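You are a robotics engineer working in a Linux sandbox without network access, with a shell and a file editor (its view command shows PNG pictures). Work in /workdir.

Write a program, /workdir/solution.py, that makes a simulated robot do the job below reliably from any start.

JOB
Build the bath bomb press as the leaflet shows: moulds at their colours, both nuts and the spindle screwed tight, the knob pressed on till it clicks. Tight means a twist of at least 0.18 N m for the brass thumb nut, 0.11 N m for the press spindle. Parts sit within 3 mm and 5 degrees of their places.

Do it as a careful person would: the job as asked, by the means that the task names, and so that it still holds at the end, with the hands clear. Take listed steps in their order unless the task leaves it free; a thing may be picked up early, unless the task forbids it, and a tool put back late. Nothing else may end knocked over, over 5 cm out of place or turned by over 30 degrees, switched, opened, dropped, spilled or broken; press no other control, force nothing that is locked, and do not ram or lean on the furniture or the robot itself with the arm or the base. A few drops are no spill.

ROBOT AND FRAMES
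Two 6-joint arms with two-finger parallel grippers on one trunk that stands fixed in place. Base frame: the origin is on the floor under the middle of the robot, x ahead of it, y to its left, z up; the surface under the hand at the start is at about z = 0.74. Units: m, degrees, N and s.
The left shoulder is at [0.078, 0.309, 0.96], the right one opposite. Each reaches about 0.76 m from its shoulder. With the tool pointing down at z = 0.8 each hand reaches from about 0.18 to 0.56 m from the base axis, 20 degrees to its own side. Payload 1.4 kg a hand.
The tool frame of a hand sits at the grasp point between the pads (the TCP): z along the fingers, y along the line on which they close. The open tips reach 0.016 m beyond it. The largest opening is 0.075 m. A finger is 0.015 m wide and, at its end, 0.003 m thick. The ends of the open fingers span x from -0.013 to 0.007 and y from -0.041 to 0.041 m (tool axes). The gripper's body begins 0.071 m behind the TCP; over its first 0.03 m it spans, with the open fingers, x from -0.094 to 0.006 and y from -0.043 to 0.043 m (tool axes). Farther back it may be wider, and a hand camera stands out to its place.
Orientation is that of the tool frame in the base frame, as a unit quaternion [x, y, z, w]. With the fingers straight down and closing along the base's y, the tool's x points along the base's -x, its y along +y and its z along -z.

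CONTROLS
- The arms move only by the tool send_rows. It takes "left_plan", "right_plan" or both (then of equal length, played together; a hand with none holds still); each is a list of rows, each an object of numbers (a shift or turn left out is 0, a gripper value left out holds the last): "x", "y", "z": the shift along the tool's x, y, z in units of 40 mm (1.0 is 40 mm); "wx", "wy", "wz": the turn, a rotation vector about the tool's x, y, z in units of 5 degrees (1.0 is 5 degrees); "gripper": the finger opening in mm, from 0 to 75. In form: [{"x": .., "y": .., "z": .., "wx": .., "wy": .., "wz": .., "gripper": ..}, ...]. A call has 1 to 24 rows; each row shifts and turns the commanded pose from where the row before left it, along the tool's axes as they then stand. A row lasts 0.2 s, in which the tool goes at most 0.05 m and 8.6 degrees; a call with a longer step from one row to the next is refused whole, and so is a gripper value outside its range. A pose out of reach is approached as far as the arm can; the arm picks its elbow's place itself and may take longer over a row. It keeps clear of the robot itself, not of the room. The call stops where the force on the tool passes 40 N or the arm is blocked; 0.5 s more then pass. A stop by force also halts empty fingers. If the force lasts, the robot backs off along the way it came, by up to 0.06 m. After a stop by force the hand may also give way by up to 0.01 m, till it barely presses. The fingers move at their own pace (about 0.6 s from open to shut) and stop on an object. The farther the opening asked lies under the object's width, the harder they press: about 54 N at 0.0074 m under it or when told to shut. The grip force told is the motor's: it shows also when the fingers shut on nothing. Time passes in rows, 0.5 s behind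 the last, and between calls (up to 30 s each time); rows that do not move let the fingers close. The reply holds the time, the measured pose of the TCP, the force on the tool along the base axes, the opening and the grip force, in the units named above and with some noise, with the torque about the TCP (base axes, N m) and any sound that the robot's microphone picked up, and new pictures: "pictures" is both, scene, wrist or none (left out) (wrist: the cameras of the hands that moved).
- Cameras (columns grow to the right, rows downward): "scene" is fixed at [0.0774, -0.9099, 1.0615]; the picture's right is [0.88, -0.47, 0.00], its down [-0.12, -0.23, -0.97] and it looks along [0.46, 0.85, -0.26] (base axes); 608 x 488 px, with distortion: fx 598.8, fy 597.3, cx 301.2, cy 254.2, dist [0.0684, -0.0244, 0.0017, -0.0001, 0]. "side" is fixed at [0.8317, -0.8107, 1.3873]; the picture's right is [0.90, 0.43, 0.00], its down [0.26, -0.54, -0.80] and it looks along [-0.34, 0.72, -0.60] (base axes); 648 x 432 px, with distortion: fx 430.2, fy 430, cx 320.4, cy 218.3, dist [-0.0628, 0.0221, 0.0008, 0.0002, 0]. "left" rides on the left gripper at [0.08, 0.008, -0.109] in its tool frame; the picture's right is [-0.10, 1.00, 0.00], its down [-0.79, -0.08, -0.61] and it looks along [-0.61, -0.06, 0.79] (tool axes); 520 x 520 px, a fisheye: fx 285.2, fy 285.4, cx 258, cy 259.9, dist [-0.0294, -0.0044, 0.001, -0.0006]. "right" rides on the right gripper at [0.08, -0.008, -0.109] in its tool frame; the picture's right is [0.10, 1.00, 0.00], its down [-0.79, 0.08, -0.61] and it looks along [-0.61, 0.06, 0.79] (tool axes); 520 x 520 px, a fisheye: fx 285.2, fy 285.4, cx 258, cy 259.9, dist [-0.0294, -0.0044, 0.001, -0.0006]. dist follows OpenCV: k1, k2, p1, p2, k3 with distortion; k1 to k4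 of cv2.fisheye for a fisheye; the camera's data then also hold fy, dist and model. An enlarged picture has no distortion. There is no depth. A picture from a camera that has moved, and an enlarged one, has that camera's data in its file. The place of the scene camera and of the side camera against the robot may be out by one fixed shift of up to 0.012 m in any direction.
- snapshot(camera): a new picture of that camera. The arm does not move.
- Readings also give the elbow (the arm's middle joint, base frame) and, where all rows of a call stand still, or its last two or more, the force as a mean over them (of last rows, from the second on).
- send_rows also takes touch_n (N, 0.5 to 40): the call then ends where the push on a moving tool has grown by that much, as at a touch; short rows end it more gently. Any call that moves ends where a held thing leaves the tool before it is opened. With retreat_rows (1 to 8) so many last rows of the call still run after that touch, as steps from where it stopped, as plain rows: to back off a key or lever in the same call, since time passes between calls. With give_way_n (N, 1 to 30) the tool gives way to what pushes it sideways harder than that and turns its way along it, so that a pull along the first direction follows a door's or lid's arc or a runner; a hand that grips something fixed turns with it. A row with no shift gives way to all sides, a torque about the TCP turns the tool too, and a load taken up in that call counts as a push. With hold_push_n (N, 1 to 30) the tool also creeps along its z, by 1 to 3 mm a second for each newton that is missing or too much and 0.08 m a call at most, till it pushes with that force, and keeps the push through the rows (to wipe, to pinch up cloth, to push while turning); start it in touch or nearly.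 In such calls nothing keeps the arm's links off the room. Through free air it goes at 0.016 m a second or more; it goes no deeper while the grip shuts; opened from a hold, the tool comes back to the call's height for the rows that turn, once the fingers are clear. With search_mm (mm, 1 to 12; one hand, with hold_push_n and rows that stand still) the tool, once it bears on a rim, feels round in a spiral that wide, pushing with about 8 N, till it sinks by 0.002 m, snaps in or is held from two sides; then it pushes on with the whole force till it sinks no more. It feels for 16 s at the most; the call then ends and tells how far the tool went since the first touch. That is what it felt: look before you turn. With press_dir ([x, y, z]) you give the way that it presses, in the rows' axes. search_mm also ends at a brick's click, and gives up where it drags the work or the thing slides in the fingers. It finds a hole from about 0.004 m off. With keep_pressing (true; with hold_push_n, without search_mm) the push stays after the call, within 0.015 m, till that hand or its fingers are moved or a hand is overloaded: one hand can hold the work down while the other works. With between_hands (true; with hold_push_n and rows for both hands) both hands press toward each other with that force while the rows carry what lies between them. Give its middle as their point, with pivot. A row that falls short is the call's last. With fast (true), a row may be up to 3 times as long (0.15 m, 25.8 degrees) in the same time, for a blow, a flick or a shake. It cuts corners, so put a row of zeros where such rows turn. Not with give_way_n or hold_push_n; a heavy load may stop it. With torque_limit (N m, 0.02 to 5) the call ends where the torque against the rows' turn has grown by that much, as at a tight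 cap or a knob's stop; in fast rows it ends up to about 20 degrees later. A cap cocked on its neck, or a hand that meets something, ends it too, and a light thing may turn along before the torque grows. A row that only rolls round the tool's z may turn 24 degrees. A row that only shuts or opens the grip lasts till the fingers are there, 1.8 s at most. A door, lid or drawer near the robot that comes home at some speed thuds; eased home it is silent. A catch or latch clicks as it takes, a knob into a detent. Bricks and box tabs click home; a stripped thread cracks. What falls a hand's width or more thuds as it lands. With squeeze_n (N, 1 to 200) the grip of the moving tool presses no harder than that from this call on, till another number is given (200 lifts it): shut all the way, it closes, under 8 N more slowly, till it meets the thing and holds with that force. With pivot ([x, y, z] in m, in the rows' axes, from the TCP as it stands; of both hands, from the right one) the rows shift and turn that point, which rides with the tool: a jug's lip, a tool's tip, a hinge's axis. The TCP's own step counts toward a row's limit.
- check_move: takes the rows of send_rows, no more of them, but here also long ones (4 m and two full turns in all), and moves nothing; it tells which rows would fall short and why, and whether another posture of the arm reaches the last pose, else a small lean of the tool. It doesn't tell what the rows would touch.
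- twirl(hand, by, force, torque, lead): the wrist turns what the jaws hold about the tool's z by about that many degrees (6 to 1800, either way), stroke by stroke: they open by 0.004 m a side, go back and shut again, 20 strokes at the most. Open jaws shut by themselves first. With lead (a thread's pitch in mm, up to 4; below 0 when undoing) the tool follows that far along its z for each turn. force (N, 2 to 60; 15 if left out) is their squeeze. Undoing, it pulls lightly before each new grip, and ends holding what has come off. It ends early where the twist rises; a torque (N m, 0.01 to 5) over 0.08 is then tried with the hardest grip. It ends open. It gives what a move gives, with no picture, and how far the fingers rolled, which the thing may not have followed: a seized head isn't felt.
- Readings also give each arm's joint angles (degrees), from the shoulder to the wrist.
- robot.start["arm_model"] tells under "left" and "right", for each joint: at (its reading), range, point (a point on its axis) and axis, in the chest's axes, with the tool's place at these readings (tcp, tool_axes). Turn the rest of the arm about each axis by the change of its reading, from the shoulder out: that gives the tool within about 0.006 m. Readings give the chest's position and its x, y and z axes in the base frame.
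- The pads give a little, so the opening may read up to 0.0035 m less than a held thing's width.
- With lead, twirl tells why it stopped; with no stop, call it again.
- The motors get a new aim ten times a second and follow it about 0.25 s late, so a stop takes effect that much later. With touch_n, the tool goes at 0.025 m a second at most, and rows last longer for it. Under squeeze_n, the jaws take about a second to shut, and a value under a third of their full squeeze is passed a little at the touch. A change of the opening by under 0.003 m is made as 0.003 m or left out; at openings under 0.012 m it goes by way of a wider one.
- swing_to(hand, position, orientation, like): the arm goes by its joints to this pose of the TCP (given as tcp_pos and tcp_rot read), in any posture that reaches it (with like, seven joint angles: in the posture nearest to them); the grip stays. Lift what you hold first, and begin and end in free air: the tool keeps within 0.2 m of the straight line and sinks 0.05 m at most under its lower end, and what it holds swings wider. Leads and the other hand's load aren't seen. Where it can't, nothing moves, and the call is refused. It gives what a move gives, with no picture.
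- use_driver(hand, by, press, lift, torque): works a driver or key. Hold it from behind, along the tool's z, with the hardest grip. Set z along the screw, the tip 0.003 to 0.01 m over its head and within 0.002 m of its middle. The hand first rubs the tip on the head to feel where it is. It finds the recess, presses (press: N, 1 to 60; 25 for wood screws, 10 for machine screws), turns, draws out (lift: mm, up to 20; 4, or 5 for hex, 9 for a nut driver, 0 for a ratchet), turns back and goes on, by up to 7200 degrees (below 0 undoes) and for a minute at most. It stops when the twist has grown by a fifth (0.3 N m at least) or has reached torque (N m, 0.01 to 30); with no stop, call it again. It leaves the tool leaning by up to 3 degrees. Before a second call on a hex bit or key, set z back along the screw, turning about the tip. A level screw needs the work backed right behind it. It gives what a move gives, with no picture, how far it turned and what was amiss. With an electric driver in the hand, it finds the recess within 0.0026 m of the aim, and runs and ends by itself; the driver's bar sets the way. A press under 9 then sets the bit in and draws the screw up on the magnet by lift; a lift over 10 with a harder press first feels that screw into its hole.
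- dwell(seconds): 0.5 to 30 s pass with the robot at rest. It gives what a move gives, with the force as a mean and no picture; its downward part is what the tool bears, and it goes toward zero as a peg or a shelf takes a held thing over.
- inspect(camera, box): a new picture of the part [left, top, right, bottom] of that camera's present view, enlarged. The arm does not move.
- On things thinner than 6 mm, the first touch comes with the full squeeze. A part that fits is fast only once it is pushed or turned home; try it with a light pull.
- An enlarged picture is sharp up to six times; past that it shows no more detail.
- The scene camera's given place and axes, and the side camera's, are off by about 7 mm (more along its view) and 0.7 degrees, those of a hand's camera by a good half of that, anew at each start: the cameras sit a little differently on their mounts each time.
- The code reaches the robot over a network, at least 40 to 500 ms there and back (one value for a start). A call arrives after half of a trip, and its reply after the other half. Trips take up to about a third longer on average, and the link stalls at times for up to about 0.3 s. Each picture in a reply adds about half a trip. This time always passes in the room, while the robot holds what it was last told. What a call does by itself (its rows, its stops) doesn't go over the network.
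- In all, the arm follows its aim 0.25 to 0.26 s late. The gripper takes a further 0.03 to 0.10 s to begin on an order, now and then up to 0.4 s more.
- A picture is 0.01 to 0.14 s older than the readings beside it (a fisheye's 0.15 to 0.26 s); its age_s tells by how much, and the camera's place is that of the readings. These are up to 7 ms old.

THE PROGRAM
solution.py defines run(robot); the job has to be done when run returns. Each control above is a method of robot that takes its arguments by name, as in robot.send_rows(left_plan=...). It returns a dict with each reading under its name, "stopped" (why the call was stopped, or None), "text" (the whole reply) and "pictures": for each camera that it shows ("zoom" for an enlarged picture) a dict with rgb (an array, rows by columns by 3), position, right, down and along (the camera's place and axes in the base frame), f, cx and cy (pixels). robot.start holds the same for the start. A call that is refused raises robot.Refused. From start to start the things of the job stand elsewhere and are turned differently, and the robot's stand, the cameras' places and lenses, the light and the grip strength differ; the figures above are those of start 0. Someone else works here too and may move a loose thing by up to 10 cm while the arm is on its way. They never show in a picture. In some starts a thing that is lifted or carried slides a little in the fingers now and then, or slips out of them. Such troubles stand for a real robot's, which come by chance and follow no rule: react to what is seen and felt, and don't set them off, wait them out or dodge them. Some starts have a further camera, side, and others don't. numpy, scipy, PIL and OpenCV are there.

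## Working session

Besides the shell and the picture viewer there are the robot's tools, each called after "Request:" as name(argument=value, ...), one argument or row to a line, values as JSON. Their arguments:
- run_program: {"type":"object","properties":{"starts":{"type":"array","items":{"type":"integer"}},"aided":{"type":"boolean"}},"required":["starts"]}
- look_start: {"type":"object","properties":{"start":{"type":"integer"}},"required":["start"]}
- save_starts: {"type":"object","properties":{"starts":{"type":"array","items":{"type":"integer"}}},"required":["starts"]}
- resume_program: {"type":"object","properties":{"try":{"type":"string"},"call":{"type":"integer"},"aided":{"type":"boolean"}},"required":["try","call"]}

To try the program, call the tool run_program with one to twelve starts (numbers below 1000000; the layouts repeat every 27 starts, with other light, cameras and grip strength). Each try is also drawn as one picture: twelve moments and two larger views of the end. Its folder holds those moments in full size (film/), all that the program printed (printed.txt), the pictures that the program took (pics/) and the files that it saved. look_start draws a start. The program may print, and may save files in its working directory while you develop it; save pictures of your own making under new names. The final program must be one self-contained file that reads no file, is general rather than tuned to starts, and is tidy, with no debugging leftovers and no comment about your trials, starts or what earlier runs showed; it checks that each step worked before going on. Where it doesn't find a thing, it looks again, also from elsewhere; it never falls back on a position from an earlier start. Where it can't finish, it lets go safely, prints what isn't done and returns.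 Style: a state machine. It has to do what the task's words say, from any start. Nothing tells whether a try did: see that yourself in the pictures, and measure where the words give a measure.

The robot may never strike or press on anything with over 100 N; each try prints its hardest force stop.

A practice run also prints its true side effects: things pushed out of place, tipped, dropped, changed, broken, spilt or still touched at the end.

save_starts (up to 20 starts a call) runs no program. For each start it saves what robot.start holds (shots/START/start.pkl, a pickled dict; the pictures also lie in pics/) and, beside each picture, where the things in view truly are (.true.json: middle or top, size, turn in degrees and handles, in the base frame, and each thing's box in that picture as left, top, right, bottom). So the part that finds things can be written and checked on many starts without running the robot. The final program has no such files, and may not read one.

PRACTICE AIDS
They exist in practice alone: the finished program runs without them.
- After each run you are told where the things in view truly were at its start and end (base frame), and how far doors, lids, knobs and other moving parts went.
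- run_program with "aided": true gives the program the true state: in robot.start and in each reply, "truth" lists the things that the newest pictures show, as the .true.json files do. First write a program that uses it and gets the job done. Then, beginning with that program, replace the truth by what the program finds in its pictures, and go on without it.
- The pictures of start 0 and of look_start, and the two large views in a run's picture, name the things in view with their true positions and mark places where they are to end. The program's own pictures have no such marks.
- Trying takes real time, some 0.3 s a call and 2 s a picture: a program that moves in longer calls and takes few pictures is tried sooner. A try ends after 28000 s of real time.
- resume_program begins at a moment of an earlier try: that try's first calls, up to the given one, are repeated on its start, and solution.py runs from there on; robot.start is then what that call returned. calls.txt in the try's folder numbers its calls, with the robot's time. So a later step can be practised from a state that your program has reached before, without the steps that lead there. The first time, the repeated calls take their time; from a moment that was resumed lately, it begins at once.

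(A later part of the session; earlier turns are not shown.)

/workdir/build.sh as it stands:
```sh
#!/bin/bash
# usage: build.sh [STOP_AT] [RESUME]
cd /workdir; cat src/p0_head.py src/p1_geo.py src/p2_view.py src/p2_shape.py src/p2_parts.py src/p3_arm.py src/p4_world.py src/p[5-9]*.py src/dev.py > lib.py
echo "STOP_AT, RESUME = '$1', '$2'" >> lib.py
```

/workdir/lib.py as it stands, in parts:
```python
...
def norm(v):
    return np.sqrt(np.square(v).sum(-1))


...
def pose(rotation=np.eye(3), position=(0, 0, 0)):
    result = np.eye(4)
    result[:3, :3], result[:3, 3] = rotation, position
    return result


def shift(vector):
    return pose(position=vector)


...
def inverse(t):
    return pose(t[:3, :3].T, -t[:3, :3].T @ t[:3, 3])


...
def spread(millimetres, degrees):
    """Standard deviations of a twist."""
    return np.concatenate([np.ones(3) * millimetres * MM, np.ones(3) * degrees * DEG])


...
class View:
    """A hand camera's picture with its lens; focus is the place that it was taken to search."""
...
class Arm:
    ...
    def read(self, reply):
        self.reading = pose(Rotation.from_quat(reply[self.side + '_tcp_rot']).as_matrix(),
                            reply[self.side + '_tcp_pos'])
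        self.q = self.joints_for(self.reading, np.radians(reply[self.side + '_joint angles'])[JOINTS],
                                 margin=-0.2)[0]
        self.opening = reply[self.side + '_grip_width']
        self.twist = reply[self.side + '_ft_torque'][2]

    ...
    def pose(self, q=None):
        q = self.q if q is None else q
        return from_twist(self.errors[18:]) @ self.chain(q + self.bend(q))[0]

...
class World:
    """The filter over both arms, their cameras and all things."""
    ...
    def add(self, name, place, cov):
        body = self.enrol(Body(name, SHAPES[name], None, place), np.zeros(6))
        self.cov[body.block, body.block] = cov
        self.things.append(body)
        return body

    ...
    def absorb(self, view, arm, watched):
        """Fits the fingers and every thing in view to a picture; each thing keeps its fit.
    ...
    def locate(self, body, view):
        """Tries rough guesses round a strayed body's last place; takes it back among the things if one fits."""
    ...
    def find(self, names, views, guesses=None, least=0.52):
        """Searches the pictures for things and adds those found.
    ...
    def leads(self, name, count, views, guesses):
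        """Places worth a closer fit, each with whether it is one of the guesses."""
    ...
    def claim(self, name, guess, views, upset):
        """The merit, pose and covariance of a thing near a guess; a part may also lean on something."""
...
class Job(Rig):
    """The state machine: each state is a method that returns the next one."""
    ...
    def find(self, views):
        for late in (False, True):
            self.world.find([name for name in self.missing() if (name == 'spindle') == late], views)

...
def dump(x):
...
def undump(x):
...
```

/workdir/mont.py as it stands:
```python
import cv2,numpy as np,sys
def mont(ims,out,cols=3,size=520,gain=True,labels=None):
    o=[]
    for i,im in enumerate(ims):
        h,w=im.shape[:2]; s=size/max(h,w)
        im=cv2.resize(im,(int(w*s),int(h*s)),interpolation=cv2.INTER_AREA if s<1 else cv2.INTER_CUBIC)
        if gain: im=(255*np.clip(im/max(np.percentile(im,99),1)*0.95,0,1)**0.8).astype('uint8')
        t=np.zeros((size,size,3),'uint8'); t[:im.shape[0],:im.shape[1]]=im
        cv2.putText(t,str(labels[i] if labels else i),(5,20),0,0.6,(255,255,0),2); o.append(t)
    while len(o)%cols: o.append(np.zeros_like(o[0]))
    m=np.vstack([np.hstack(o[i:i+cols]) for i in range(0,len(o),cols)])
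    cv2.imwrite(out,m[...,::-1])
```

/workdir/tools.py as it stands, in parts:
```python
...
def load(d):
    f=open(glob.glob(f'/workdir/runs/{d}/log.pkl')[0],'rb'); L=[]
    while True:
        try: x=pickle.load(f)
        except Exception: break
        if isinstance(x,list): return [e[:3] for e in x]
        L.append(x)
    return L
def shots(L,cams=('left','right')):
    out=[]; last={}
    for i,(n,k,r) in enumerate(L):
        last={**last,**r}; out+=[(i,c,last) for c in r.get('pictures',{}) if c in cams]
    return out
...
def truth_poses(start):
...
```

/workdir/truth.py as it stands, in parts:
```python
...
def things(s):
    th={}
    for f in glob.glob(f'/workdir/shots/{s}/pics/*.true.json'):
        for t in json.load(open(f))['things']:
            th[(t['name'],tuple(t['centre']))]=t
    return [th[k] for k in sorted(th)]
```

```bash
cd /workdir; cat src/p7_job.py src/dev.py
```

```text
# ---------------------------------------------------------------- the job

WORK_PLACE = np.array([0.30, 0.0, TABLE + 19 * MM])
# Where the hands look from: x, y, z, heading and tilt.
LOOKOUTS = {'left': [(0.36, 0.22, 0.96, -40, 15), (0.42, 0.12, 0.95, -30, 15), (0.44, 0.08, 0.94, -75, 8),
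                     (0.48, 0.19, 0.94, 0, 15), (0.49, 0.33, 0.94, 0, 15), (0.49, 0.31, 0.93, 45, 12)],
            'right': [(0.42, -0.13, 0.95, 10, 15), (0.44, -0.22, 0.94, 60, 5), (0.48, -0.34, 0.94, 0, 15),
                      (0.46, -0.50, 0.94, -10, 15), (0.49, -0.46, 0.93, -50, 12), (0.55, -0.46, 0.93, 0, 25)]}
REST = {'left': (0.29, 0.42, 0.97, 0, 0), 'right': (0.29, -0.42, 0.97, 0, 0)}


def lookout(x, y, z, heading, tilt):
    return pose(aimed(heading * DEG, tilt * DEG), (x, y, z))


@dataclass
class Step:
    """A part to fit: its seat on the base, the heights at which it meets a rim, and the step it centres on."""
    name: str
    y: float
    z: float
    rims: tuple
    play: float = 1.0
    on: 'Step' = None
    torque: float = 0.0
    short: float = 0.0
    part: Body = None
    staged: int = 0


def leaflet():
    lowers = [Step(colour + ' lower mould', y, -5, (0,)) for colour, y in POCKETS.items()][::-1]
    sleeves = [Step('sleeve', lower.y, 0, (25,), on=lower) for lower in lowers]
    uppers = [Step(sleeve.on.name.replace('lower', 'upper'), sleeve.y, 26.2, (52,), on=sleeve) for sleeve in sleeves]
    tubes = [Step('tube', y, 0, (120, 97), 0.8) for y in (-POST, POST)]
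    plate, bar = Step('plate', 0, 63, (120, 97), 0.8, short=5), Step('bar', 0, 96.2, (120,), 0.8)
    nuts = [Step('nut', y, 110.2, (120,), 0.8, torque=0.18, short=6) for y in (-POST, POST)]
    spindle = Step('spindle', 0, 75.2, (110.2,), on=bar, torque=0.11, short=11)
    return [*lowers, *sleeves, *uppers, *tubes, plate, bar, *nuts, spindle, Step('knob', 0, 126.2, (136.2,), 0.8, spindle)]


class Job(Rig):
    """The state machine: each state is a method that returns the next one."""

    def __init__(self, robot):
        super().__init__(robot)
        self.steps, self.base = leaflet(), None
        self.step = self.part = self.arm = self.hold = self.spot = self.spin = None
        self.eyes = []

    def missing(self):
        names = [step.name for step in self.steps] + ['cream tray', 'blue tray', 'black tray']
        for thing in self.world.things:
            if thing.name in names:
                names.remove(thing.name)
        return names

    def find(self, views):
        for late in (False, True):
            self.world.find([name for name in self.missing() if (name == 'spindle') == late], views)

    def survey(self):
        self.base = self.world.add('base', shift((0.47, -0.08, WORK_PLACE[2])), np.diag(spread((15, 45, 0.1), (0.05, 0.05, 4)) ** 2))
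        views = []
        for places in zip(*(LOOKOUTS[arm.side] for arm in self.arms)):
            self.glide({arm: [self.joints(arm, lookout(*place))] for arm, place in zip(self.arms, places)}, 42 * MM)
            views.append(self.look(self.right))
            if len(views) == 1 and not (self.base.fit and self.base.fit.merit(0.3) > SURE):
                self.base.nudge(np.append(np.zeros(3), np.pi * Z))
                views = [self.look(self.right)]
            views.append(self.look(self.left))
        self.find(views)
        note('missing', self.missing())  # dev
        return self.bring_base

    def other(self, arm):
        return self.right if arm is self.left else self.left

    def park(self, arm):
        if norm((arm.pose() - lookout(*REST[arm.side]))[:3, 3]) > 20 * MM:
            self.travel(arm, lookout(*REST[arm.side]))

    def bring_base(self):
        """Both hands lift the base by its posts and set it down where both can work on it."""
        grip, start = GRIPS['base'], self.base.pose()
        flipped = start[1, 1] < 0
        goal = pose(turn(np.pi * flipped * Z), WORK_PLACE)
        self.watched, holds = {self.base: NUDGE}, {}
        for arm, side in zip(self.arms, (1, -1)):
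            post = shift(side * (-1 if flipped else 1) * POST * MM * Y)
            room, choices = Room(self.world, arm), []
            for tilt, heading in itertools.product(range(0, 31, 10), range(-90, 31, 15)):
                hold = post @ pose(turn(np.pi * flipped * Z)) @ grip.hold(side * heading * DEG, tilt * DEG)
                worth = min(best_turn(room, arm, place, hold, 40 * MM, 45 * MM, TURNS[:1])[0] for place in (start, goal))
                choices.append((worth - 0.02 * tilt - 0.004 * abs(heading), tilt, heading, hold))
            best = max(choices, key=lambda choice: choice[0])
            note('  post', arm.side, best[:3])  # dev
            holds[arm] = best[3]
            self.travel(arm, backed(self.base.pose() @ holds[arm], 60 * MM), 40 * MM)
            self.look(arm)
        for _ in range(2):
            self.glide({arm: self.line(arm, self.base.pose() @ holds[arm]) for arm in self.arms}, 12 * MM)
            for arm in self.arms:
                self.look(arm)
        self.grip(self.arms, 0)
        note('  posts', [arm.opening for arm in self.arms])  # dev
        start = self.base.pose()
        holds = {arm: inverse(start) @ arm.pose() for arm in self.arms}
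        near = pose(goal[:3, :3], (goal[0, 3], start[1, 3], goal[2, 3]))
        for place in shift(35 * MM * Z) @ start, shift(35 * MM * Z) @ near, shift(35 * MM * Z) @ goal, goal:
            self.glide({arm: self.line(arm, place @ holds[arm]) for arm in self.arms}, 15 * MM, free=False)
        self.base.local = goal
        self.world.loosen(self.base, spread((5, 5, 0.3), (0.1, 0.1, 2)))
        self.grip(self.arms, 40 * MM)
        self.glide({arm: self.line(arm, backed(arm.pose(), 70 * MM)) for arm in self.arms}, 18 * MM)
        for arm in self.arms:
            self.look(arm)
        note('  base', self.base.local[:3, 3] / MM, bearing(self.base.local[:, 0]) / DEG)  # dev
        return self.choose

    def seat(self, step, height=None):
        """Where a step's part is to sit, or to hover with its foot at a height over the base."""
        place = np.array([0, step.y, step.z if height is None else height]) * MM
        if step.on:
            below = step.on.part.local
            place[:2] = (below[:3, 3] + below[:3, 2] * (step.rims[0] * MM - below[2, 3]) / below[2, 2])[:2]
        return self.base.pose() @ shift(place)

    def choose(self):
        """Picks the next step, the part for it, and how to take it there or to a spot on the way."""
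        self.step = step = next((step for step in self.steps if not step.part and not skipped(step)), None)
        if step is None or step.name == STOP_AT:
            return None
        parts = [thing for thing in self.world.things if thing.name == step.name and thing.parent is None]
        if not parts:
            raise Trouble(f'no {step.name} is in sight')
        self.part = part = min(parts, key=lambda part: norm((part.pose() - self.seat(step))[:3, 3]))
        grip, upright = grip_of(step.name), part.pose()[2, 2] > 0.9
        rooms = {arm: Room(self.world, arm, [part, *self.arms]) for arm in self.arms}
        picks, best = [], -np.inf
        for (cost, hold), arm in itertools.product(holds_of(step.name, upright), self.arms):
            if 1.5 - cost > best:
                worth, spin = best_turn(rooms[arm], arm, part.pose(), hold, grip.opening(), grip.lift * MM, turns_of(part.shape))
                if worth > 0.2:
                    picks.append((min(worth, 1.5) - cost, arm, spin @ hold))
                    there = self.worth_at_seat(rooms[arm], arm, hold)
                    note('   ', arm.side, round(cost, 2), round(worth, 2), round(there, 2))  # dev
                    if there > 0.6 and min(worth, there, 1.5) - cost > best:
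                        best, self.arm, self.hold = min(worth, there, 1.5) - cost, arm, spin @ hold
        if not picks:
            raise Trouble(f'the {step.name} is out of reach')
        picks.sort(key=lambda pick: -pick[0])
        self.spot = None
        if best == -np.inf or not part.shape.round and not step.staged:
            step.staged += 1
            if step.staged > 4:
                raise Trouble(f'the {part.name} cannot be brought to its place')
            self.arm, self.hold, self.spot = self.stage(rooms, picks)
        return self.grasp

    def worth_at_seat(self, room, arm, hold):
        step, grip = self.step, grip_of(self.step.name)
        place, rise = self.seat(step, step.z + step.short), (step.rims[0] - step.z + 15) * MM
        if step.name != 'nut':
            return best_turn(room, arm, place, hold, grip.opening(), rise, turns_of(self.part.shape))[0]
        if hold[2, 2] > -0.999:
            return -1
        outward = bearing(place[:3, :3].T @ (place[:3, 3] - arm.points[0]))
        return min(best_turn(room, arm, place, hold, grip.opening(), rise, [pose(turn((outward + angle * DEG) * Z))])[0]
                   for angle in (-90, 0, 90))

    def stage(self, rooms, picks):
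        """An arm, a hold and a clear place on the table from which the part is easier to fit."""
        part, grip, seat = self.part, grip_of(self.part.name), self.seat(self.step)[:3, 3]
        turns = turns_of(part.shape)
        taker, last = next((arm, hold) for _, hold in holds_of(part.name, True)
                           for arm in sorted(self.arms, key=lambda arm: norm(seat - arm.points[0]))
                           if self.worth_at_seat(rooms[arm], arm, hold) > 0.6)
        for rest in stages_of(part.name):
            for _, arm, hold in picks[::1 + len(picks) // 12]:
                spots = grid(np.arange(0.26, 0.52, 0.02), np.arange(-0.44, 0.45, 0.02), [0])
                strain = np.max([abs(norm((spots - each.points[0])[:, :2]) - 0.36) for each in (taker, arm)], 0)
                places = (shift(spot) @ pose(turn(part.shape.round * bearing(spot - taker.points[0]) * Z)) @ rest
                          for spot in spots[np.argsort(strain + 0.15 * norm(spots - seat * (1, 1, 0)))])
                places = (place for place in places if rooms[arm].clear(place, part.shape) and (
                    rest[2, 2] < 0.9 or best_turn(rooms[taker], taker, place, last, grip.opening(), grip.lift * MM, turns)[0] > 1.5))
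                for place in itertools.islice(places, 0, 8, 2):
                    for lifted in (shift(drop * MM * Z) @ place for drop in (0, 4, 8, 12)):
                        if best_turn(rooms[arm], arm, lifted, hold, grip.opening(), 30 * MM, turns)[0] > 0.5:
                            note('  stage', arm.side, taker.side, lifted[:3, 3] / MM)  # dev
                            return arm, hold, lifted
        raise Trouble(f'there is nowhere to set down the {part.name}')

    def grasp(self):
        arm, part, grip = self.arm, self.part, grip_of(self.part.name)
        self.watched = {part: NUDGE}
        self.park(self.other(arm))
        self.travel(arm, backed(part.pose() @ self.hold, 60 * MM), grip.opening())
        for distance in 25, 0, 0, 0:
            self.look(arm)
            if not part.seen():
                raise Trouble(f'the {part.name} is not where it was')
            miss = to_twist(inverse(part.pose() @ self.hold) @ arm.pose()) / spread(1, 1)
            note('  at grasp', miss)  # dev
            if (abs(miss[:3]) < (2, 2, 1.5)).all():
                break
            self.slide(arm, backed(part.pose() @ self.hold, distance * MM))
        self.take(arm, part, grip)
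        self.watched = {}
        self.slide(arm, shift(grip.lift * MM * Z) @ arm.pose())
        self.look(arm)
        note('  in hand', to_twist(part.local @ self.hold) / spread(1, 1))  # dev
        return self.bring if self.spot is None else self.set_down

    def turned(self, place, rise, roll=0.0):
        """The best turn about its axis for putting the held part at a place."""
        arm, part = self.arm, self.part
        worth, spin = best_turn(Room(self.world, arm), arm, place, inverse(part.local), arm.opening + 12 * MM, rise, turns_of(part.shape), roll)
        if spin is None:
            raise Trouble(f'there is no room to put down the {part.name}')
        return spin

    def set_down(self):
        arm, part = self.arm, self.part
        place = self.spot @ self.turned(self.spot, 30 * MM)
        self.travel(arm, shift(25 * MM * Z) @ place @ inverse(part.local))
        self.look(arm)
        self.slide(arm, shift(5 * MM * Z) @ place @ inverse(part.local))
        self.slide(arm, shift(-2 * MM * Z) @ place @ inverse(part.local), 3 * MM, free=False)
        note('  set down', to_twist(inverse(place) @ part.pose()) / spread(1, 1))  # dev
        self.let_go(arm, None)
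        self.look(arm)
        return self.choose

    def tool(self, height, aside=np.zeros(6)):
        """The tool's pose with the held part over its seat, its foot at a height over the base."""
        return self.seat(self.step, height) @ from_twist(aside) @ self.spin @ inverse(self.part.local)

    def off(self, height=0):
        """The held part's twist from that place."""
        return to_twist(inverse(self.seat(self.step, height)) @ self.part.pose() @ inverse(self.spin))

    def watch(self):
        for arm in self.eyes:
            self.look(arm)

    def bring(self):
        """Holds the part over its seat; the other hand looks on where the part hides it."""
        arm, step = self.arm, self.step
        self.spin = self.turned(self.seat(step, step.z + step.short), (step.rims[0] - step.z + 15) * MM, -100 * DEG if step.torque else 0)
        self.watched, self.eyes = {self.base: NUDGE}, [arm]
        self.travel(arm, self.tool(step.rims[0] + 15))
        self.look(arm)
        if not self.part.shape.round:
            helper = self.other(arm)
            end = min((carry(self.part.pose(), np.array([0, y, 0]) * MM) for y in (-POST, POST)), key=lambda end: norm(end - helper.points[0]))
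            self.travel(helper, vantage(self.world, helper, end))
            self.look(helper)
            self.eyes.append(helper)
        return self.enter

    def align(self, height, play, aside=np.zeros(6)):
        """Nudges the hovering part till its holes or its foot lie true over the seat."""
        reach = 0 if self.part.shape.round else POST * MM
        for attempt in range(6):
            miss = self.off(height) - aside
            note('    align', miss / spread(1, 1))  # dev
            if norm([abs(miss[0]) + reach * abs(miss[5]), miss[1]]) < play * MM and abs(miss[2]) < 1.5 * MM:
                break
            kept = miss * (0, 0, 0, 1, reach == 0, reach == 0) * (attempt > 0 and norm(miss[3:5]) < 1 * DEG)
            self.slide(self.arm, self.tool(height, aside + kept), 6 * MM)

    def enter(self):
        arm, part, step = self.arm, self.part, self.step
        for rim in step.rims:
            play = step.play if rim == step.rims[-1] else 1.2
            for attempt in range(8):
                self.align(rim + 3, 2 * play)
                self.watch()
                self.align(rim + 3, play)
                depth = max(rim - 5, step.z - 1)
                self.slide(arm, self.tool(depth, self.off() * (0, 0, 0, 1, 1, part.shape.round)), 3 * MM, free=False)
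                note('  felt', self.off(rim) / spread(1, 1))  # dev
                self.watch()
                note('  entered', self.off(rim) / spread(1, 1))  # dev
                if self.off(rim)[2] < -2.5 * MM or step.name == 'knob':
                    break
                self.slide(arm, self.tool(rim + 3))
            else:
                raise Trouble(f'the {part.name} does not go in')
        return self.press if step.name == 'knob' else self.lower

    def lower(self):
        self.slide(self.arm, self.tool(self.step.z + self.step.short - 1), 8 * MM, free=False)
        self.watch()
        note('  seated', self.off(self.step.z) / spread(1, 1))  # dev
        return self.screw if self.step.torque else self.release

    def wound(self, roll, height):
        """The tool's pose upright on a screwed part, turned clockwise by roll from facing outward."""
        place = self.seat(self.step, height)
        outward = bearing(place[:3, :3].T @ (place[:3, 3] - self.arm.points[0]))
        return place @ grip_of(self.step.name).hold(outward - roll * DEG, 0)

    def wind(self, rolls, heights, pace, **options):
        way = [self.arm.q]
        for roll, height in zip(rolls, heights):
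            way.append(self.joints(self.arm, self.wound(roll, height), way[-1]))
        return self.glide({self.arm: way[1:]}, pace, **options)

    def screw(self):
        arm, part, step, grip = self.arm, self.part, self.step, grip_of(self.step.name)
        rolls = np.linspace(-100, 100, 21) - arm.roll(self.joints(arm, self.wound(0, step.z))) / DEG
        if arm.held and part.local[2, 2] > -0.99:
            self.let_go(arm, self.base)
            self.look(arm)
            self.travel(arm, backed(self.wound(rolls[0], self.off()[2] / MM), 25 * MM), grip.opening())
            self.slide(arm, self.wound(rolls[0], self.off()[2] / MM))
        for stroke in range(25):
            self.look(arm)
            height = self.off()[2] / MM
            note('  stroke', stroke, self.off(step.z) / spread(1, 1), to_twist(inverse(self.wound(rolls[0], height)) @ arm.pose()) / spread(1, 1))  # dev
            stopped = self.wind(rolls, height - 1 - np.linspace(0, 1, 21), 130 * MM, opening=0, squeeze_n=12, free=False, fast=True, torque_limit=0.15)
            note('   turned', stopped, arm.twist, arm.opening, arm.q[5] / DEG, (arm.aim - arm.q)[5] / DEG)  # dev
            if arm.held:
                arm.held = None
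                self.world.hand_over(part, self.base)
            if stopped or abs(arm.twist) > 0.12:
                break
            part.local = shift(-0.7 * MM * Z) @ part.local
            self.world.loosen(part, spread((0.1, 0.1, 0.4), 0.1))
            self.wind(rolls[::-1], np.full(21, height - 0.7), 130 * MM, opening=grip.opening(), fast=True)
        return self.tighten

    def tighten(self):
        arm = self.arm
        self.grip([arm], 0)
        start = arm.pose()
        for angle in np.arange(2, 60, 2):
            self.slide(arm, start @ pose(turn(angle * DEG * Z)), free=False)
            note('   twist', angle, arm.twist, arm.q[5] / DEG, (arm.aim - arm.q)[5] / DEG)  # dev
            if arm.twist > self.step.torque + 0.2:
                break
        self.slide(arm, arm.pose(), free=False)
        arm.held = self.part
        self.world.hand_over(self.part, arm)
        return self.release

    def press(self):
        arm = self.arm
        note('  before', self.off(self.step.z) / spread(1, 1))  # dev
        for push in (10, 18, 26):
            reply = self.call('send_rows', **{arm.side + '_plan': [{}] * 12}, hold_push_n=push)
            note('  pressed', push, reply['text'].split('chest axes')[1][50:], reply['stopped'], reply[arm.side + '_contact_force'])  # dev
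            self.look(arm)
            note('  after', self.off(self.step.z) / spread(1, 1))  # dev
        arm.relax()
        return self.release

    def release(self):
        self.watched = {self.base: NUDGE, self.part: NUDGE}
        self.let_go(self.arm, self.base)
        self.watch()
        note('  left', self.off(self.step.z) / spread(1, 1))  # dev
        self.step.part = self.part
        return self.choose


import pickle, os, time, sys, traceback
np.set_printoptions(precision=2, suppress=True, linewidth=200)
class Rec:
    def __init__(s, robot):
        s.r = robot; s.start = robot.start; s.Refused = robot.Refused; s.f = open('log.pkl', 'wb'); s.put(('start', {}, robot.start)); s.n = 0; s.clock = 0
    def put(s, x): pickle.dump(x, s.f); s.f.flush()
    def __getattr__(s, n):
        def f(**k):
            r = getattr(s.r, n)(**k); s.put((n, k, r)); s.n += 1; s.clock = r.get('clock', s.clock); return r
        return f
REC = None
def note(*a):
    with open('notes.txt', 'a') if REC else open(os.dup(1), 'w') as f: print('%4d %4.0f' % (REC.n, REC.clock) if REC else '', *a, file=f)
def shown(rig, v):
    W = rig.world; sc = 1.5
    note('    look', v.arm.side[0], ' '.join('%s:%.2f' % (t.name[:1] + t.name[-11:-8] if ' m' in t.name else t.name[:5], t.fit.merit()) for t in W.things if t.fit and (t.fit.merit() < 0.5 and t.fit.count > 40 and 'tray' not in t.name or t in rig.watched or t is v.arm.held)))
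    if not REC: return
    im = cv2.resize(v.rgb, None, fx=sc, fy=sc, interpolation=cv2.INTER_CUBIC); im = (255 * np.clip(im / np.percentile(im, 99), 0, 1) ** 0.8).astype('uint8'); cam = v.arm.camera.pose()
    for t in W.things:
        T = inverse(cam) @ t.pose(); e = visible(v, t.shape, T, v.screens + W.screens(cam, t))[0]
        for u in v.project(carry(T, e[:, :3])): cv2.circle(im, tuple(int(x) for x in ((u + 0.5) * sc - 0.5) * 16), 12, (0, 255, 0) if t.seen() else (255, 0, 0), -1, cv2.LINE_AA, 4)
    os.makedirs('ov', exist_ok=True); cv2.imwrite('ov/%04d.jpg' % REC.n, im[..., ::-1])
class Un(pickle.Unpickler):
    def find_class(s, m, n): return globals()[n] if n in globals() and not m.startswith(('numpy', 'scipy')) else super().find_class(m, n)
class Pk(pickle.Pickler):
    def reducer_override(s, o):
        if isinstance(o, type) and globals().get(o.__name__) is o and not o.__module__.startswith(('numpy', 'scipy')): return eval, (repr(o.__name__),)
        return NotImplemented
def dump(x):
    seen_ = {}
    def go(o):
        if id(o) in seen_: return seen_[id(o)]
        if isinstance(o, Shape): return ('@shape', next((k for k in SHAPES if SHAPES[k] is o), None))
        if isinstance(o, (list, tuple)): return type(o)(go(e) for e in o)
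        if isinstance(o, dict): return ['@dict'] + [(go(k), go(v)) for k, v in o.items()]
        if globals().get(type(o).__name__) is type(o) and hasattr(o, '__dict__'):
            d = seen_[id(o)] = {'@': type(o).__name__}
            d.update({k: go(v) for k, v in o.__dict__.items() if k != 'robot'}); return d
        return o
    return go(x)
def undump(x):
    seen_ = {}
    def go(o):
        if isinstance(o, tuple) and len(o) == 2 and isinstance(o[0], str) and o[0] == '@shape': return SHAPES.get(o[1])
        if isinstance(o, list) and o and isinstance(o[0], str) and o[0] == '@dict': return {go(k): go(v) for k, v in o[1:]}
        if isinstance(o, (list, tuple)): return type(o)(go(e) for e in o)
        if isinstance(o, dict):
            if id(o) not in seen_:
                r = seen_[id(o)] = object.__new__(globals()[o['@']]); r.__dict__.update({k: go(v) for k, v in o.items() if k != '@'})
            return seen_[id(o)]
        return o
    return go(x)
def checkpoint(job, state):
    note('==', state.__name__, job.step.name if job.step else '', job.arm.side if job.arm else '')
    if REC:
        os.makedirs('st', exist_ok=True); os.path.exists('st/%04d.pkl' % REC.n) or pickle.dump((state.__name__, dump(job)), open('st/%04d.pkl' % REC.n, 'wb'))
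def restore(path):
    name, d = pickle.load(open(path, 'rb')); job = undump(d); return job, getattr(job, name)
def run(robot):
    global REC
    REC = Rec(robot)
    if RESUME:
        job, state = restore(RESUME); job.robot = REC; [setattr(a.hand,'shape',hand_shape(a.opening)) for a in job.arms]; REC.n = int(RESUME[-8:-4])
    else:
        job = Job(REC); state = job.survey
    try:
        while state:
            checkpoint(job, state)
            state = state()
    except Exception:
        note(traceback.format_exc()); print(traceback.format_exc()[-300:])
SKIP = ()
def skipped(step): return any(s in step.name for s in SKIP)
```

```bash
cd /workdir; cat t5.py fake.py tools.py ov.py ed.py; cat hooks.txt; ls runs; ls shots | head -40
```

```text
from lib import *
from tools import *
import sys,time
for d in sorted(glob.glob('runs/009*')):
    if sys.argv[1:] and d[-2:] not in sys.argv: continue
    L=load(d[5:])
    class R: start=L[0][2]
    J=Job(R); W=J.world; t0=time.time(); V=[]
    base=J.base=W.add('base',shift((0.47,-0.08,0.759))@pose(turn(Z*np.pi*(d[-2:]=='51'))),np.diag(spread((15,45,0.1),(0.05,0.05,4))**2))
    for i,c,r in shots(L):
        if i==0: continue
        for a in W.arms: a.read(r)
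        v=View(r['pictures'][c]); a=W.arms[c=='right']; W.absorb(v,a,{}); V.append(v)
    import lib; lib.note=lambda *a: None
    J.find(V); m=J.missing(); t1=time.time()
    W.find(m,V,True)
    T=truth_poses(int(d[-2:])); G=T[0][1]@inverse(base.local); out=[]
    for b in W.things:
        p=(G@b.local)[:3,3]; c=[t[:3,3] for k,t in T if k==b.name]
        e=min([p-x for x in c],key=norm) if c else p
        tl=np.degrees(np.arccos(b.local[2,2]))
        if norm(e)>0.005 or tl>2: out.append('%s %s %.0f'%(b.name[:7],(e*1000).round().astype(int),tl))
    print(d[-2:],'%.0fs %.0fs'%(t1-t0,time.time()-t1),m,J.missing(),'; '.join(out))
    pickle.dump(('choose',dump(J)),open('/tmp/J%s.pkl'%d[-2:],'wb'))
import lib
from lib import *
from tools import *
import sys,time
class Fake:
    class Refused(Exception): pass
    def __init__(s,J): s.J=J; s.rows=0; s.calls=0; s.C={a:a.chain(a.aim)[0] for a in J.arms}; s.q={a:a.aim for a in J.arms}; s.g={a:a.opening for a in J.arms}
    def reply(s):
        r={'stopped':None,'text':''}
        for a in s.J.arms:
            r[a.side+'_tcp_pos']=s.C[a][:3,3]; r[a.side+'_tcp_rot']=Rotation.from_matrix(s.C[a][:3,:3]).as_quat(); j=np.zeros(7); j[JOINTS]=np.degrees(s.q[a]); r[a.side+'_joint angles']=j; r[a.side+'_grip_width']=s.g[a]
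        return r
    def send_rows(s,**k):
        s.calls+=1; s.rows+=max(len(k.get(a.side+'_plan',[])) for a in s.J.arms)
        for a in s.J.arms:
            for row in k.get(a.side+'_plan',[]):
                t=np.array([row.get(x,0) for x in('x','y','z','wx','wy','wz')])*spread(40,5)
                assert norm(t[:3])<0.05 and norm(t[3:])<8.6*DEG,t
                s.C[a]=s.C[a]@from_twist(t); s.q[a]=a.joints_for(s.C[a],s.q[a],-0.2)[0]
                if 'gripper' in row: s.g[a]=row['gripper']*MM or (grip_of(s.J.part.name).width if s.J.part else 12)*MM
        return s.reply()
    def twirl(s,**k): return dict(s.reply(),text='tight',stopped='tight')
def look(J,arm,*a):
    J.robot.looks=getattr(J.robot,'looks',0)+1
    for t in J.world.things: t.fit=Fit(None,None,None,0.9,0.9,100,0)
Job.look=look
for st in sys.argv[2:]:
    J,_=restore('/tmp/J%s.pkl'%st); J.robot=Fake(J); Job.screw=Job.press=Job.lower; state=J.bring_base; t0=time.time(); out=[]
    if sys.argv[1]=='q':
        def nt(*a):
            if a[0]=='  route' and a[3]<-4: out.append('r%.0f'%a[3])
        lib.note=nt
    try:
        while state:
            lib.note('==',state.__name__,J.step and J.step.name)
            if state.__name__=='grasp': out.append('%s:%s%.0f%s'%(J.part.name[:1]+J.part.name[-11:-9] if ' m' in J.part.name else J.part.name[:3],J.arm.side[0],np.degrees(np.arccos(-J.hold[2,2].clip(-1,1))),'' if J.spot is None else '>'))
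            state=state()
    except Trouble as e: out.append('TROUBLE %s'%e)
    print(st,'cpu %.0f robot %.0fs looks %d'%(time.time()-t0,J.robot.rows*0.2+J.robot.calls*0.8,J.robot.looks),*out)
import pickle,glob,cv2,numpy as np
from mont import mont
def load(d):
    f=open(glob.glob(f'/workdir/runs/{d}/log.pkl')[0],'rb'); L=[]
    while True:
        try: x=pickle.load(f)
        except Exception: break
        if isinstance(x,list): return [e[:3] for e in x]
        L.append(x)
    return L
def shots(L,cams=('left','right')):
    out=[]; last={}
    for i,(n,k,r) in enumerate(L):
        last={**last,**r}; out+=[(i,c,last) for c in r.get('pictures',{}) if c in cams]
    return out
def overlay(W,v,things=None,sc=1.5):
    import lib
    im=cv2.resize(v.rgb,None,fx=sc,fy=sc,interpolation=cv2.INTER_CUBIC); im=(255*np.clip(im/np.percentile(im,99),0,1)**0.8).astype('uint8'); cam=v.arm.camera.pose()
    for t in things or W.things+[v.arm.hand]:
        Z=lib.inverse(cam)@t.pose(); h=t is v.arm.hand
        e=lib.visible(v,t.shape,Z,[] if h else v.screens+W.screens(cam,t),h)[0]
        col=(0,255,0) if t.fit and t.fit.merit()>0.4 else (255,0,0)
        for u in v.project(lib.carry(Z,e[:,:3])): cv2.circle(im,tuple(int(x) for x in ((u+0.5)*sc-0.5)*16),12,col,-1,cv2.LINE_AA,4)
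    return im
np.set_printoptions(precision=2,suppress=True,linewidth=190)
KIND={'press base':'base','mould sleeve':'sleeve','stop tube':'tube','brass thumb nut':'nut','wide press plate':'plate','red head bar':'bar'}
def truth_poses(start):
    from truth import things
    from lib import turn,pose,Z,DEG
    O=[]
    for t in things(start%27):
        k=KIND.get(t['name'],t['name']); R=turn(Z*(t['yaw']+90)*DEG) if k in('base','plate','bar') else np.eye(3)
        p=np.array([*t['centre'][:2],t['foot_top_z'][0]])
        if k=='base': p+=R@[0.0055,0,0.019]
        O.append((k,pose(R,p)))
    return sorted(O,key=lambda o:o[0]!='base')
def replay_truth(d,extra=()):
    """views with camera poses in the true frame"""
    import lib
    L=load(d); W=lib.World(L[0][2]); V=[]
    for k,T in truth_poses(int(d.split('start')[1])):
        W.things.append(W.enrol(lib.Body(k,lib.SHAPES[k],None,T),lib.spread((0.4,0.4,0.15),(0.05,0.05,0.3 if k in('base','plate','bar') else 0))))
    last=L[0][2]
    for i,(n,k,r) in enumerate(L):
        if 'left_tcp_pos' in r: last=r
        for c,p in r.get('pictures',{}).items():
            side=k.get('camera') if c=='zoom' else c
            if side not in('left','right') or i==0: continue
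            for a in W.arms: a.read(last)
            v=lib.View(p); a=W.arms[side=='right']; W.absorb(v,a,{}); v.eye=a.camera.pose(); v.i=i; v.fits=[(t,t.fit) for t in W.things if t.fit]; V.append(v)
    return W,V
def rays(v,uv):
    d=(np.asarray(uv,float)-v.centre)/v.focal
    if v.fisheye is None: return np.concatenate([d,np.ones_like(d[...,:1])],-1)
    r=np.linalg.norm(d,axis=-1,keepdims=True)+1e-9; t=r.copy()
    for _ in range(6): t=r/np.polyval([*v.fisheye[::-1],1],t*t)
    return np.concatenate([d/r*np.sin(t),np.cos(t)],-1)
def hit(v,uv,val,ax=2):
    d=rays(v,uv)@v.eye[:3,:3].T; o=v.eye[:3,3]; return o+d*((val-o[ax])/d[...,ax])[...,None]
def ortho(v,x0,x1,y0,y1,z,res=0.0005):
    import lib
    g=np.stack(np.meshgrid(np.arange(x1,x0,-res),np.arange(y1,y0,-res),indexing='ij'),-1); P=np.dstack([g,np.full(g.shape[:2],z)])
    u=v.project(lib.carry(lib.inverse(v.eye),P)).astype('float32'); return cv2.remap(v.rgb,u[...,0],u[...,1],cv2.INTER_CUBIC)
import sys,cv2,glob
from mont import mont
ims=[];lab=[]
for a in sys.argv[1:]:
    if '_' in a or ':' in a: run=a if '_' in a else a.replace(':','_start'); continue
    F=sorted(glob.glob(f'/workdir/runs/{run}/ov/*.jpg')); f=min(F,key=lambda f:abs(int(f[-8:-4])-int(a))); ims.append(cv2.imread(f)[...,::-1]); lab.append(run[9:]+':'+f[-8:-4])
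n=len(ims); mont(ims,'/workdir/v/a.png',3 if n>4 or n==3 else 2,620 if n>4 or n==3 else 780,gain=False,labels=lab)
def sub(f,a,b,n=1):
    f='/workdir/src/'+f if '/' not in f else f
    s=open(f).read(); assert a in s,(f,a); open(f,'w').write(s.replace(a,b) if n==0 else s.replace(a,b,n))
def cut(f,a,b,new):
    f='/workdir/src/'+f if '/' not in f else f
    s=open(f).read(); i=s.index(a); j=s.index(b,i) if b else len(s); open(f,'w').write(s[:i]+new+s[j:])
SKIP=('mould','sleeve')
def zoom(J):
    p=SCENE; R=np.array([p[k] for k in('right','down','along')]); d=R@(J.seat(J.step)[:3,3]+0.01*Z-p['position']); u=d[:2]/d[2]*p['f']+(p['cx'],p['cy'])
    J.call('inspect',camera='scene',box=[int(u[0]-40),int(u[1]-40),int(u[0]+40),int(u[1]+40)])
SCENE={k:v for k,v in zip(('position','right','down','along','f','cx','cy'),(np.array([0.0774,-0.9099,1.0615]),[0.88,-0.47,0],[-0.12,-0.23,-0.97],[0.46,0.85,-0.26],598,301,254))}
_b=Job.bring
def bring(self):
    r=_b(self); zoom(self); return r
Job.bring=bring
def press(self):
    arm=self.arm; zoom(self)
    for push in (6,12,20,28):
        reply = self.call('send_rows', **{arm.side + '_plan': [{}] * 10}, hold_push_n=push)
        note('  pressed', push, reply['text'].split('chest axes')[1][50:], reply['stopped'], reply[arm.side + '_contact_force'], [k for k in reply if 'sound' in k or 'heard' in k])
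        self.look(arm); zoom(self)
        note('  after', self.off(self.step.z) / spread(1, 1))
        if 'click' in reply['text']: break
    arm.relax()
    return self.release
Job.press=press
_r=Job.release
def release(self):
    r=_r(self); zoom(self); return r
Job.release=release
003_start0
004_start0
005_start0
005_start13
006_start0
006_start1
006_start2
006_start3
006_start4
007_start0
008_start0
009_start27
009_start28
009_start29
009_start32
009_start33
009_start36
009_start41
009_start43
009_start46
009_start49
009_start51
009_start52
010_start16
010_start2
010_start5
010_start6
011_start16
011_start5
012_start0
012_start16
012_start5
012_start6
013_start0
014_start0
015_start0
016_start0
017_start0
018_start0
019_start0
0
1
10
11
12
13
14
15
16
17
18
19
2
20
21
22
23
24
25
26
3
4
5
6
7
8
9
```

View /workdir/start0/pics/000_side.png

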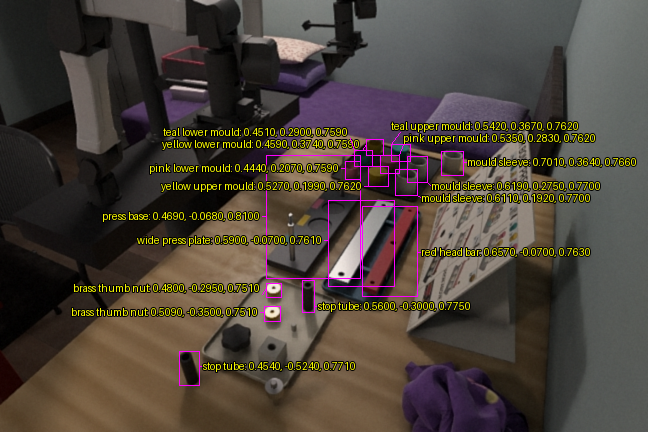

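```bash
cd /workdir; export OMP_NUM_THREADS=1; cat > t5.py <<'E'
from lib import *
from tools import *
import sys,time
for d in sorted(glob.glob('runs/009*')):
    if sys.argv[1:] and d[-2:] not in sys.argv: continue
    L=load(d[5:])
    class R: start=L[0][2]
    J=Job(R); W=J.world; t0=time.time(); V=[]
    import lib; lib.note=lambda *a: None
    base=J.base=W.add('base',shift((0.47,-0.08,0.759)),np.zeros((6,6))); W.things.remove(base)
    for i,c,r in shots(L):
        if i==0: continue
        for a in W.arms: a.read(r)
        v=View(r['pictures'][c]); a=W.arms[c=='right']; W.absorb(v,a,{}); V.append(v)
        if base not in W.things: W.locate(base,v); tl=time.time()-t0; nb=len(V)
    def miss():
        names=[s.name for s in J.steps]+['cream tray','blue tray','black tray']
        for t in W.things:
            if t.name in names: names.remove(t.name)
        return names
    W.find([n for n in miss() if n!='spindle'],V); W.find([n for n in miss() if n=='spindle'],V); m=miss(); t1=time.time()
    W.find(m,V,[])
    T=truth_poses(int(d[-2:])); G=T[0][1]@inverse(base.local); out=[]
    for b in W.things:
        p=(G@b.local)[:3,3]; c=[t[:3,3] for k,t in T if k==b.name]
        e=min([p-x for x in c],key=norm) if c else p
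        tl_=np.degrees(np.arccos(b.local[2,2]))
        if 'tray' not in b.name and (norm(e)>0.005 or tl_>2): out.append('%s %s %.0f'%(b.name[:7],(e*1000).round().astype(int),tl_))
    print(d[-2:],'base %d %.1fs; %.0fs %.0fs'%(nb,tl,t1-t0,time.time()-t1),m,miss(),'; '.join(out),flush=True)
    pickle.dump(dump(W),open('/tmp/W%s.pkl'%d[-2:],'wb'))
E
./build.sh; (python t5.py 27 28 29 32 33 36 > /tmp/a.txt 2>&1 &  python t5.py 41 43 46 49 51 52 > /tmp/b.txt 2>&1; wait); cat /tmp/a.txt /tmp/b.txt
```

```text
Still running in the background as job /tmp/bash_jobs.1000/e298483709d6 (pid 5361).
```

```bash
cd /workdir; cat /tmp/a.txt /tmp/b.txt; grep -E "twist|turned|stopped" runs/018_start0/notes.txt | cut -c1-150 | tail -48; grep -E "pressed|after|before|left" runs/019_start0/notes.txt | cut -c1-260
```

```text
27 base 1 0.9s; 51s 158s ['spindle'] ['spindle'] knob [ 482 -430  741] 0
28 base 1 0.6s; 66s 208s ['bar', 'spindle'] [] knob [ 482 -481  741] 0; bar [-7  0 15] 88; spindle [628 192 788] 135
29 base 1 0.8s; 50s 0s [] [] bar [ 1  0 10] 2; knob [ 470 -509  737] 2; spindle [ 591 -441  743] 0
32 base 1 0.6s; 66s 168s ['spindle'] ['spindle'] teal up [-5  2  0] 1; knob [ 485 -529  741] 0
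33 base 1 0.6s; 51s 0s [] [] knob [ 482 -380  741] 0; spindle [ 586 -419  743] 0
36 base 1 0.6s; 60s 29s ['tube'] ['tube'] knob [ 468 -511  738] 0; spindle [ 551 -491  739] 0
41 base 1 0.8s; 58s 171s ['spindle'] [] plate [-1 -5 -1] 1; knob [ 502 -535  736] 0; spindle [656 403 757] 90
43 base 1 0.7s; 60s 187s ['spindle'] ['spindle'] knob [ 482 -429  741] 1
46 base 1 0.6s; 54s 157s ['spindle'] ['spindle'] knob [ 472 -505  742] 1
49 base 1 0.9s; 47s 0s [] [] knob [ 475 -556  741] 1; spindle [ 496 -620  739] 0
51 base 1 0.5s; 58s 0s [] [] knob [ 457 -463  740] 1; spindle [ 542 -455  741] 4
 361  606    turned None 0.07 0.0285 -91.75177442124502 -0.44076789985727843
 364  614    turned None 0.02 0.0288 -91.79539721012488 -0.4778919565408817
 367  623    turned None 0.06 0.0288 -91.80393595998142 -0.35192239816079923
 370  631    turned None 0.06 0.0285 -91.89916433743906 -0.14535624477595815
 373  641    turned None 0.03 0.0291 -91.45218908957887 -0.5037140260860934
 376  651    turned None 0.0 0.0282 -91.89930608891119 -0.48443058838066355
 379  659    turned None 0.02 0.0288 -91.97778761039592 -0.15359127841179204
 382  668    turned None 0.01 0.0288 -91.71235695710558 -0.6493069012787179
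 385  677    turned None 0.02 0.0282 -92.05021339265542 -0.11842090645906837
 388  686    turned None 0.03 0.0288 -91.54020468699483 -0.38384229417168075
 391  695   stopped: stopped in row 12 (left hand): the torque grew by the amount asked; the commanded pose is now the measured one
 391  695    turned stopped in row 12 (left hand): the torque grew by the amount asked; the commanded pose is now the measured one -0.06 0.0282 -90.74
 393  698    twist 2 0.12 -92.0581596975753 -0.8804398602460894
 394  699    twist 4 0.21 -93.65401669114078 -1.315175097458416
 395  701    twist 6 0.16 -95.51846651943663 -1.492222084639589
 396  702    twist 8 0.2 -97.31308432566078 -1.750115665888462
 397  704    twist 10 0.25 -98.93645419224701 -2.190377173684003
 398  706    twist 12 0.25 -101.1059814413879 -2.095691976202782
 399  707    twist 14 0.32 -102.96137307571291 -2.3264279253241695
 400  709    twist 16 0.29 -104.4381899384596 -2.947082065676707
 401  710    twist 18 0.4 -106.23957422181978 -3.2545519817919586
 438  770    turned None 0.04 0.0269 93.54892306065177 0.29806555822620207
 441  779    turned None 0.07 0.0272 93.26723178419864 0.7077518138568014
 444  788    turned None 0.06 0.0272 93.37475580355893 0.5332427078209435
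 447  797    turned None 0.02 0.0272 92.69483414711456 0.9718078603412482
 450  806    turned None 0.0 0.0272 93.19830545744172 1.0420798753809741
 453  814    turned None -0.02 0.0275 93.04714186260475 1.1267378837872857
 456  822    turned None 0.03 0.0275 93.5177358993037 0.5002498676806209
 459  831    turned None -0.01 0.0272 93.33806863636342 0.7652907241394712
 462  840    turned None 0.05 0.0272 93.31839517344352 0.83231027113885
 465  848    turned None 0.04 0.0272 93.05298799061269 0.9948884014951616
 468  857   stopped: stopped in row 11 (right hand): the torque grew by the amount asked; the commanded pose is now the measured one
 468  857    turned stopped in row 11 (right hand): the torque grew by the amount asked; the commanded pose is now the measured one -0.12 0.0272 77.72
 470  860    twist 2 0.25 77.9982996257568 1.8898395202599918
 471  861    twist 4 0.48 78.71626133931181 3.135579471024966
 499  901   pressed 6 1, -0.0001, 1.0]] None [2.2, -1.4, 6.0] []
 501  901   after [ 0.28  1.75 -1.33  0.08  0.   -0.19]
 502  906   pressed 12 1, -0.0001, 1.0]] None [1.5, -1.3, 9.5] []
 504  906   after [ 0.33  2.04 -1.93  0.92 -0.38 -0.21]
 505  909   pressed 20 2, -0.0001, 1.0]]
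 507  909   after [ 0.27  1.63 -3.22  1.57 -0.67 -0.42]
 508  913   pressed 28 2, -0.0001, 1.0]] None [2.3, -5.9, 26.0] []
 510  913   after [ 0.14  2.34 -3.65  2.59 -0.3  -0.9 ]
 513  918   left [ 0.13  1.14 -0.7   1.36 -0.35 -0.92]
```

```bash
cd /workdir; export OMP_NUM_THREADS=1; cat /tmp/b.txt | tail -1; cat > t21.py <<'E'
from lib import *
from tools import *
import sys,time,lib
def setup(st,names=None):
    L=load('start'+st if '_' in st else '009_start'+st)
    W=World(L[0][2]); V=[]; nt=lib.note; lib.note=lambda *a: None
    base=W.add('base',shift((0.47,-0.08,0.759)),np.zeros((6,6))); W.things.remove(base)
    for i,c,r in shots(L):
        if i==0: continue
        for a in W.arms: a.read(r)
        v=View(r['pictures'][c]); a=W.arms[c=='right']; W.absorb(v,a,{}); V.append(v)
        if base not in W.things: W.locate(base,v)
    old=undump(pickle.load(open('/tmp/W%s.pkl'%st,'rb')))
    for t in old.things:
        if t.name not in ('base',*names): W.add(t.name,t.local,np.diag(spread(2,1)**2))
    for v in V: v.eye=v.arm.pose(v.q)@v.arm.camera.local
    lib.note=nt
    return W,V
if __name__=='__main__':
    ims=[]
    for st in sys.argv[1:]:
        W,V=setup(st,['spindle'])
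        t0=time.time(); out=[]
        for place,_ in W.leads('spindle',1,V,None):
            m,p,c=W.claim('spindle',place,V,False); out.append('%s %.2f'%((p[:3,3]*1000).round().astype(int),m))
        print(st,'%.0fs'%(time.time()-t0),*out)
        ims+=[V[k].rgb for k in (4,6,8)]
    mont(ims,'v/a.png',6,330)
E
python t21.py 27 32 43 46
```

```text
51 base 1 0.5s; 58s 0s [] [] knob [ 457 -463  740] 1; spindle [ 542 -455  741] 4
27 9s [574 182 739] 0.42 [577 262 745] 0.37 [540  58 744] 0.17 [573 187 741] 0.39 [582 268 744] 0.35 [657 346 740] 0.41 [ 496 -262  744] 0.22 [556 170 744] 0.28 [584 282 745] 0.31 [ 540 -270  744] 0.30 [ 558 -228  739] 0.30 [664 360 737] 0.40 [ 535 -451  738] 0.37 [ 532 -230  744] 0.22 [583 207 742] 0.31 [ 533 -435  740] 0.38 [ 424 -434  744] 0.26 [ 548 -226  744] 0.28 [ 420 -418  744] 0.24 [ 429 -459  745] 0.33
32 7s [596  92 740] 0.43 [586 236 738] 0.36 [592 173 744] 0.34 [548  34 744] 0.18 [588 262 744] 0.28 [548  26 744] 0.20 [589 231 738] 0.40 [584 162 743] 0.33 [665   2 741] 0.36 [ 555 -313  737] 0.31 [ 520 -358  744] 0.20 [584  98 748] 0.28 [665 -12 743] 0.33 [ 554 -306  743] 0.28 [548 -74 744] 0.28 [544 362 744] 0.14 [536 -22 744] 0.29 [ 532 -534  737] 0.35 [ 512 -246  744] 0.19 [ 549 -317  742] 0.27
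43 8s [578 235 742] 0.41 [ 546 -222  742] 0.31 [ 522 -452  735] 0.33 [ 518 -443  740] 0.38 [582 158 740] 0.44 [ 520 -122  744] 0.20 [586 253 743] 0.34 [ 663 -209  743] 0.40 [ 670 -181  742] 0.40 [660 103 742] 0.38 [ 665 -236  745] 0.34 [ 536 -254  744] 0.30 [585 240 739] 0.45 [504   6 744] 0.26 [544  54 744] 0.26 [ 540 -178  744] 0.28 [548  75 749] 0.32 [ 544 -138  744] 0.21 [ 664 -202  745] 0.44 [ 500 -490  744] 0.22
46 7s [602 285 739] 0.46 [600 210 739] 0.39 [601 204 739] 0.41 [ 528 -516  738] 0.36 [600 137 743] 0.39 [605 302 740] 0.34 [597 123 743] 0.39 [ 560 -266  744] 0.23 [602 228 747] 0.29 [ 539 -506  739] 0.27 [596 130 744] 0.40 [500  98 744] 0.13 [ 684 -326  744] 0.20 [ 432 -526  744] 0.18 [564  18 744] 0.29 [ 524 -462  744] 0.18 [ 560 -254  744] 0.19 [544  18 744] 0.25 [ 548 -246  744] 0.17 [488 -50 744] 0.14
```

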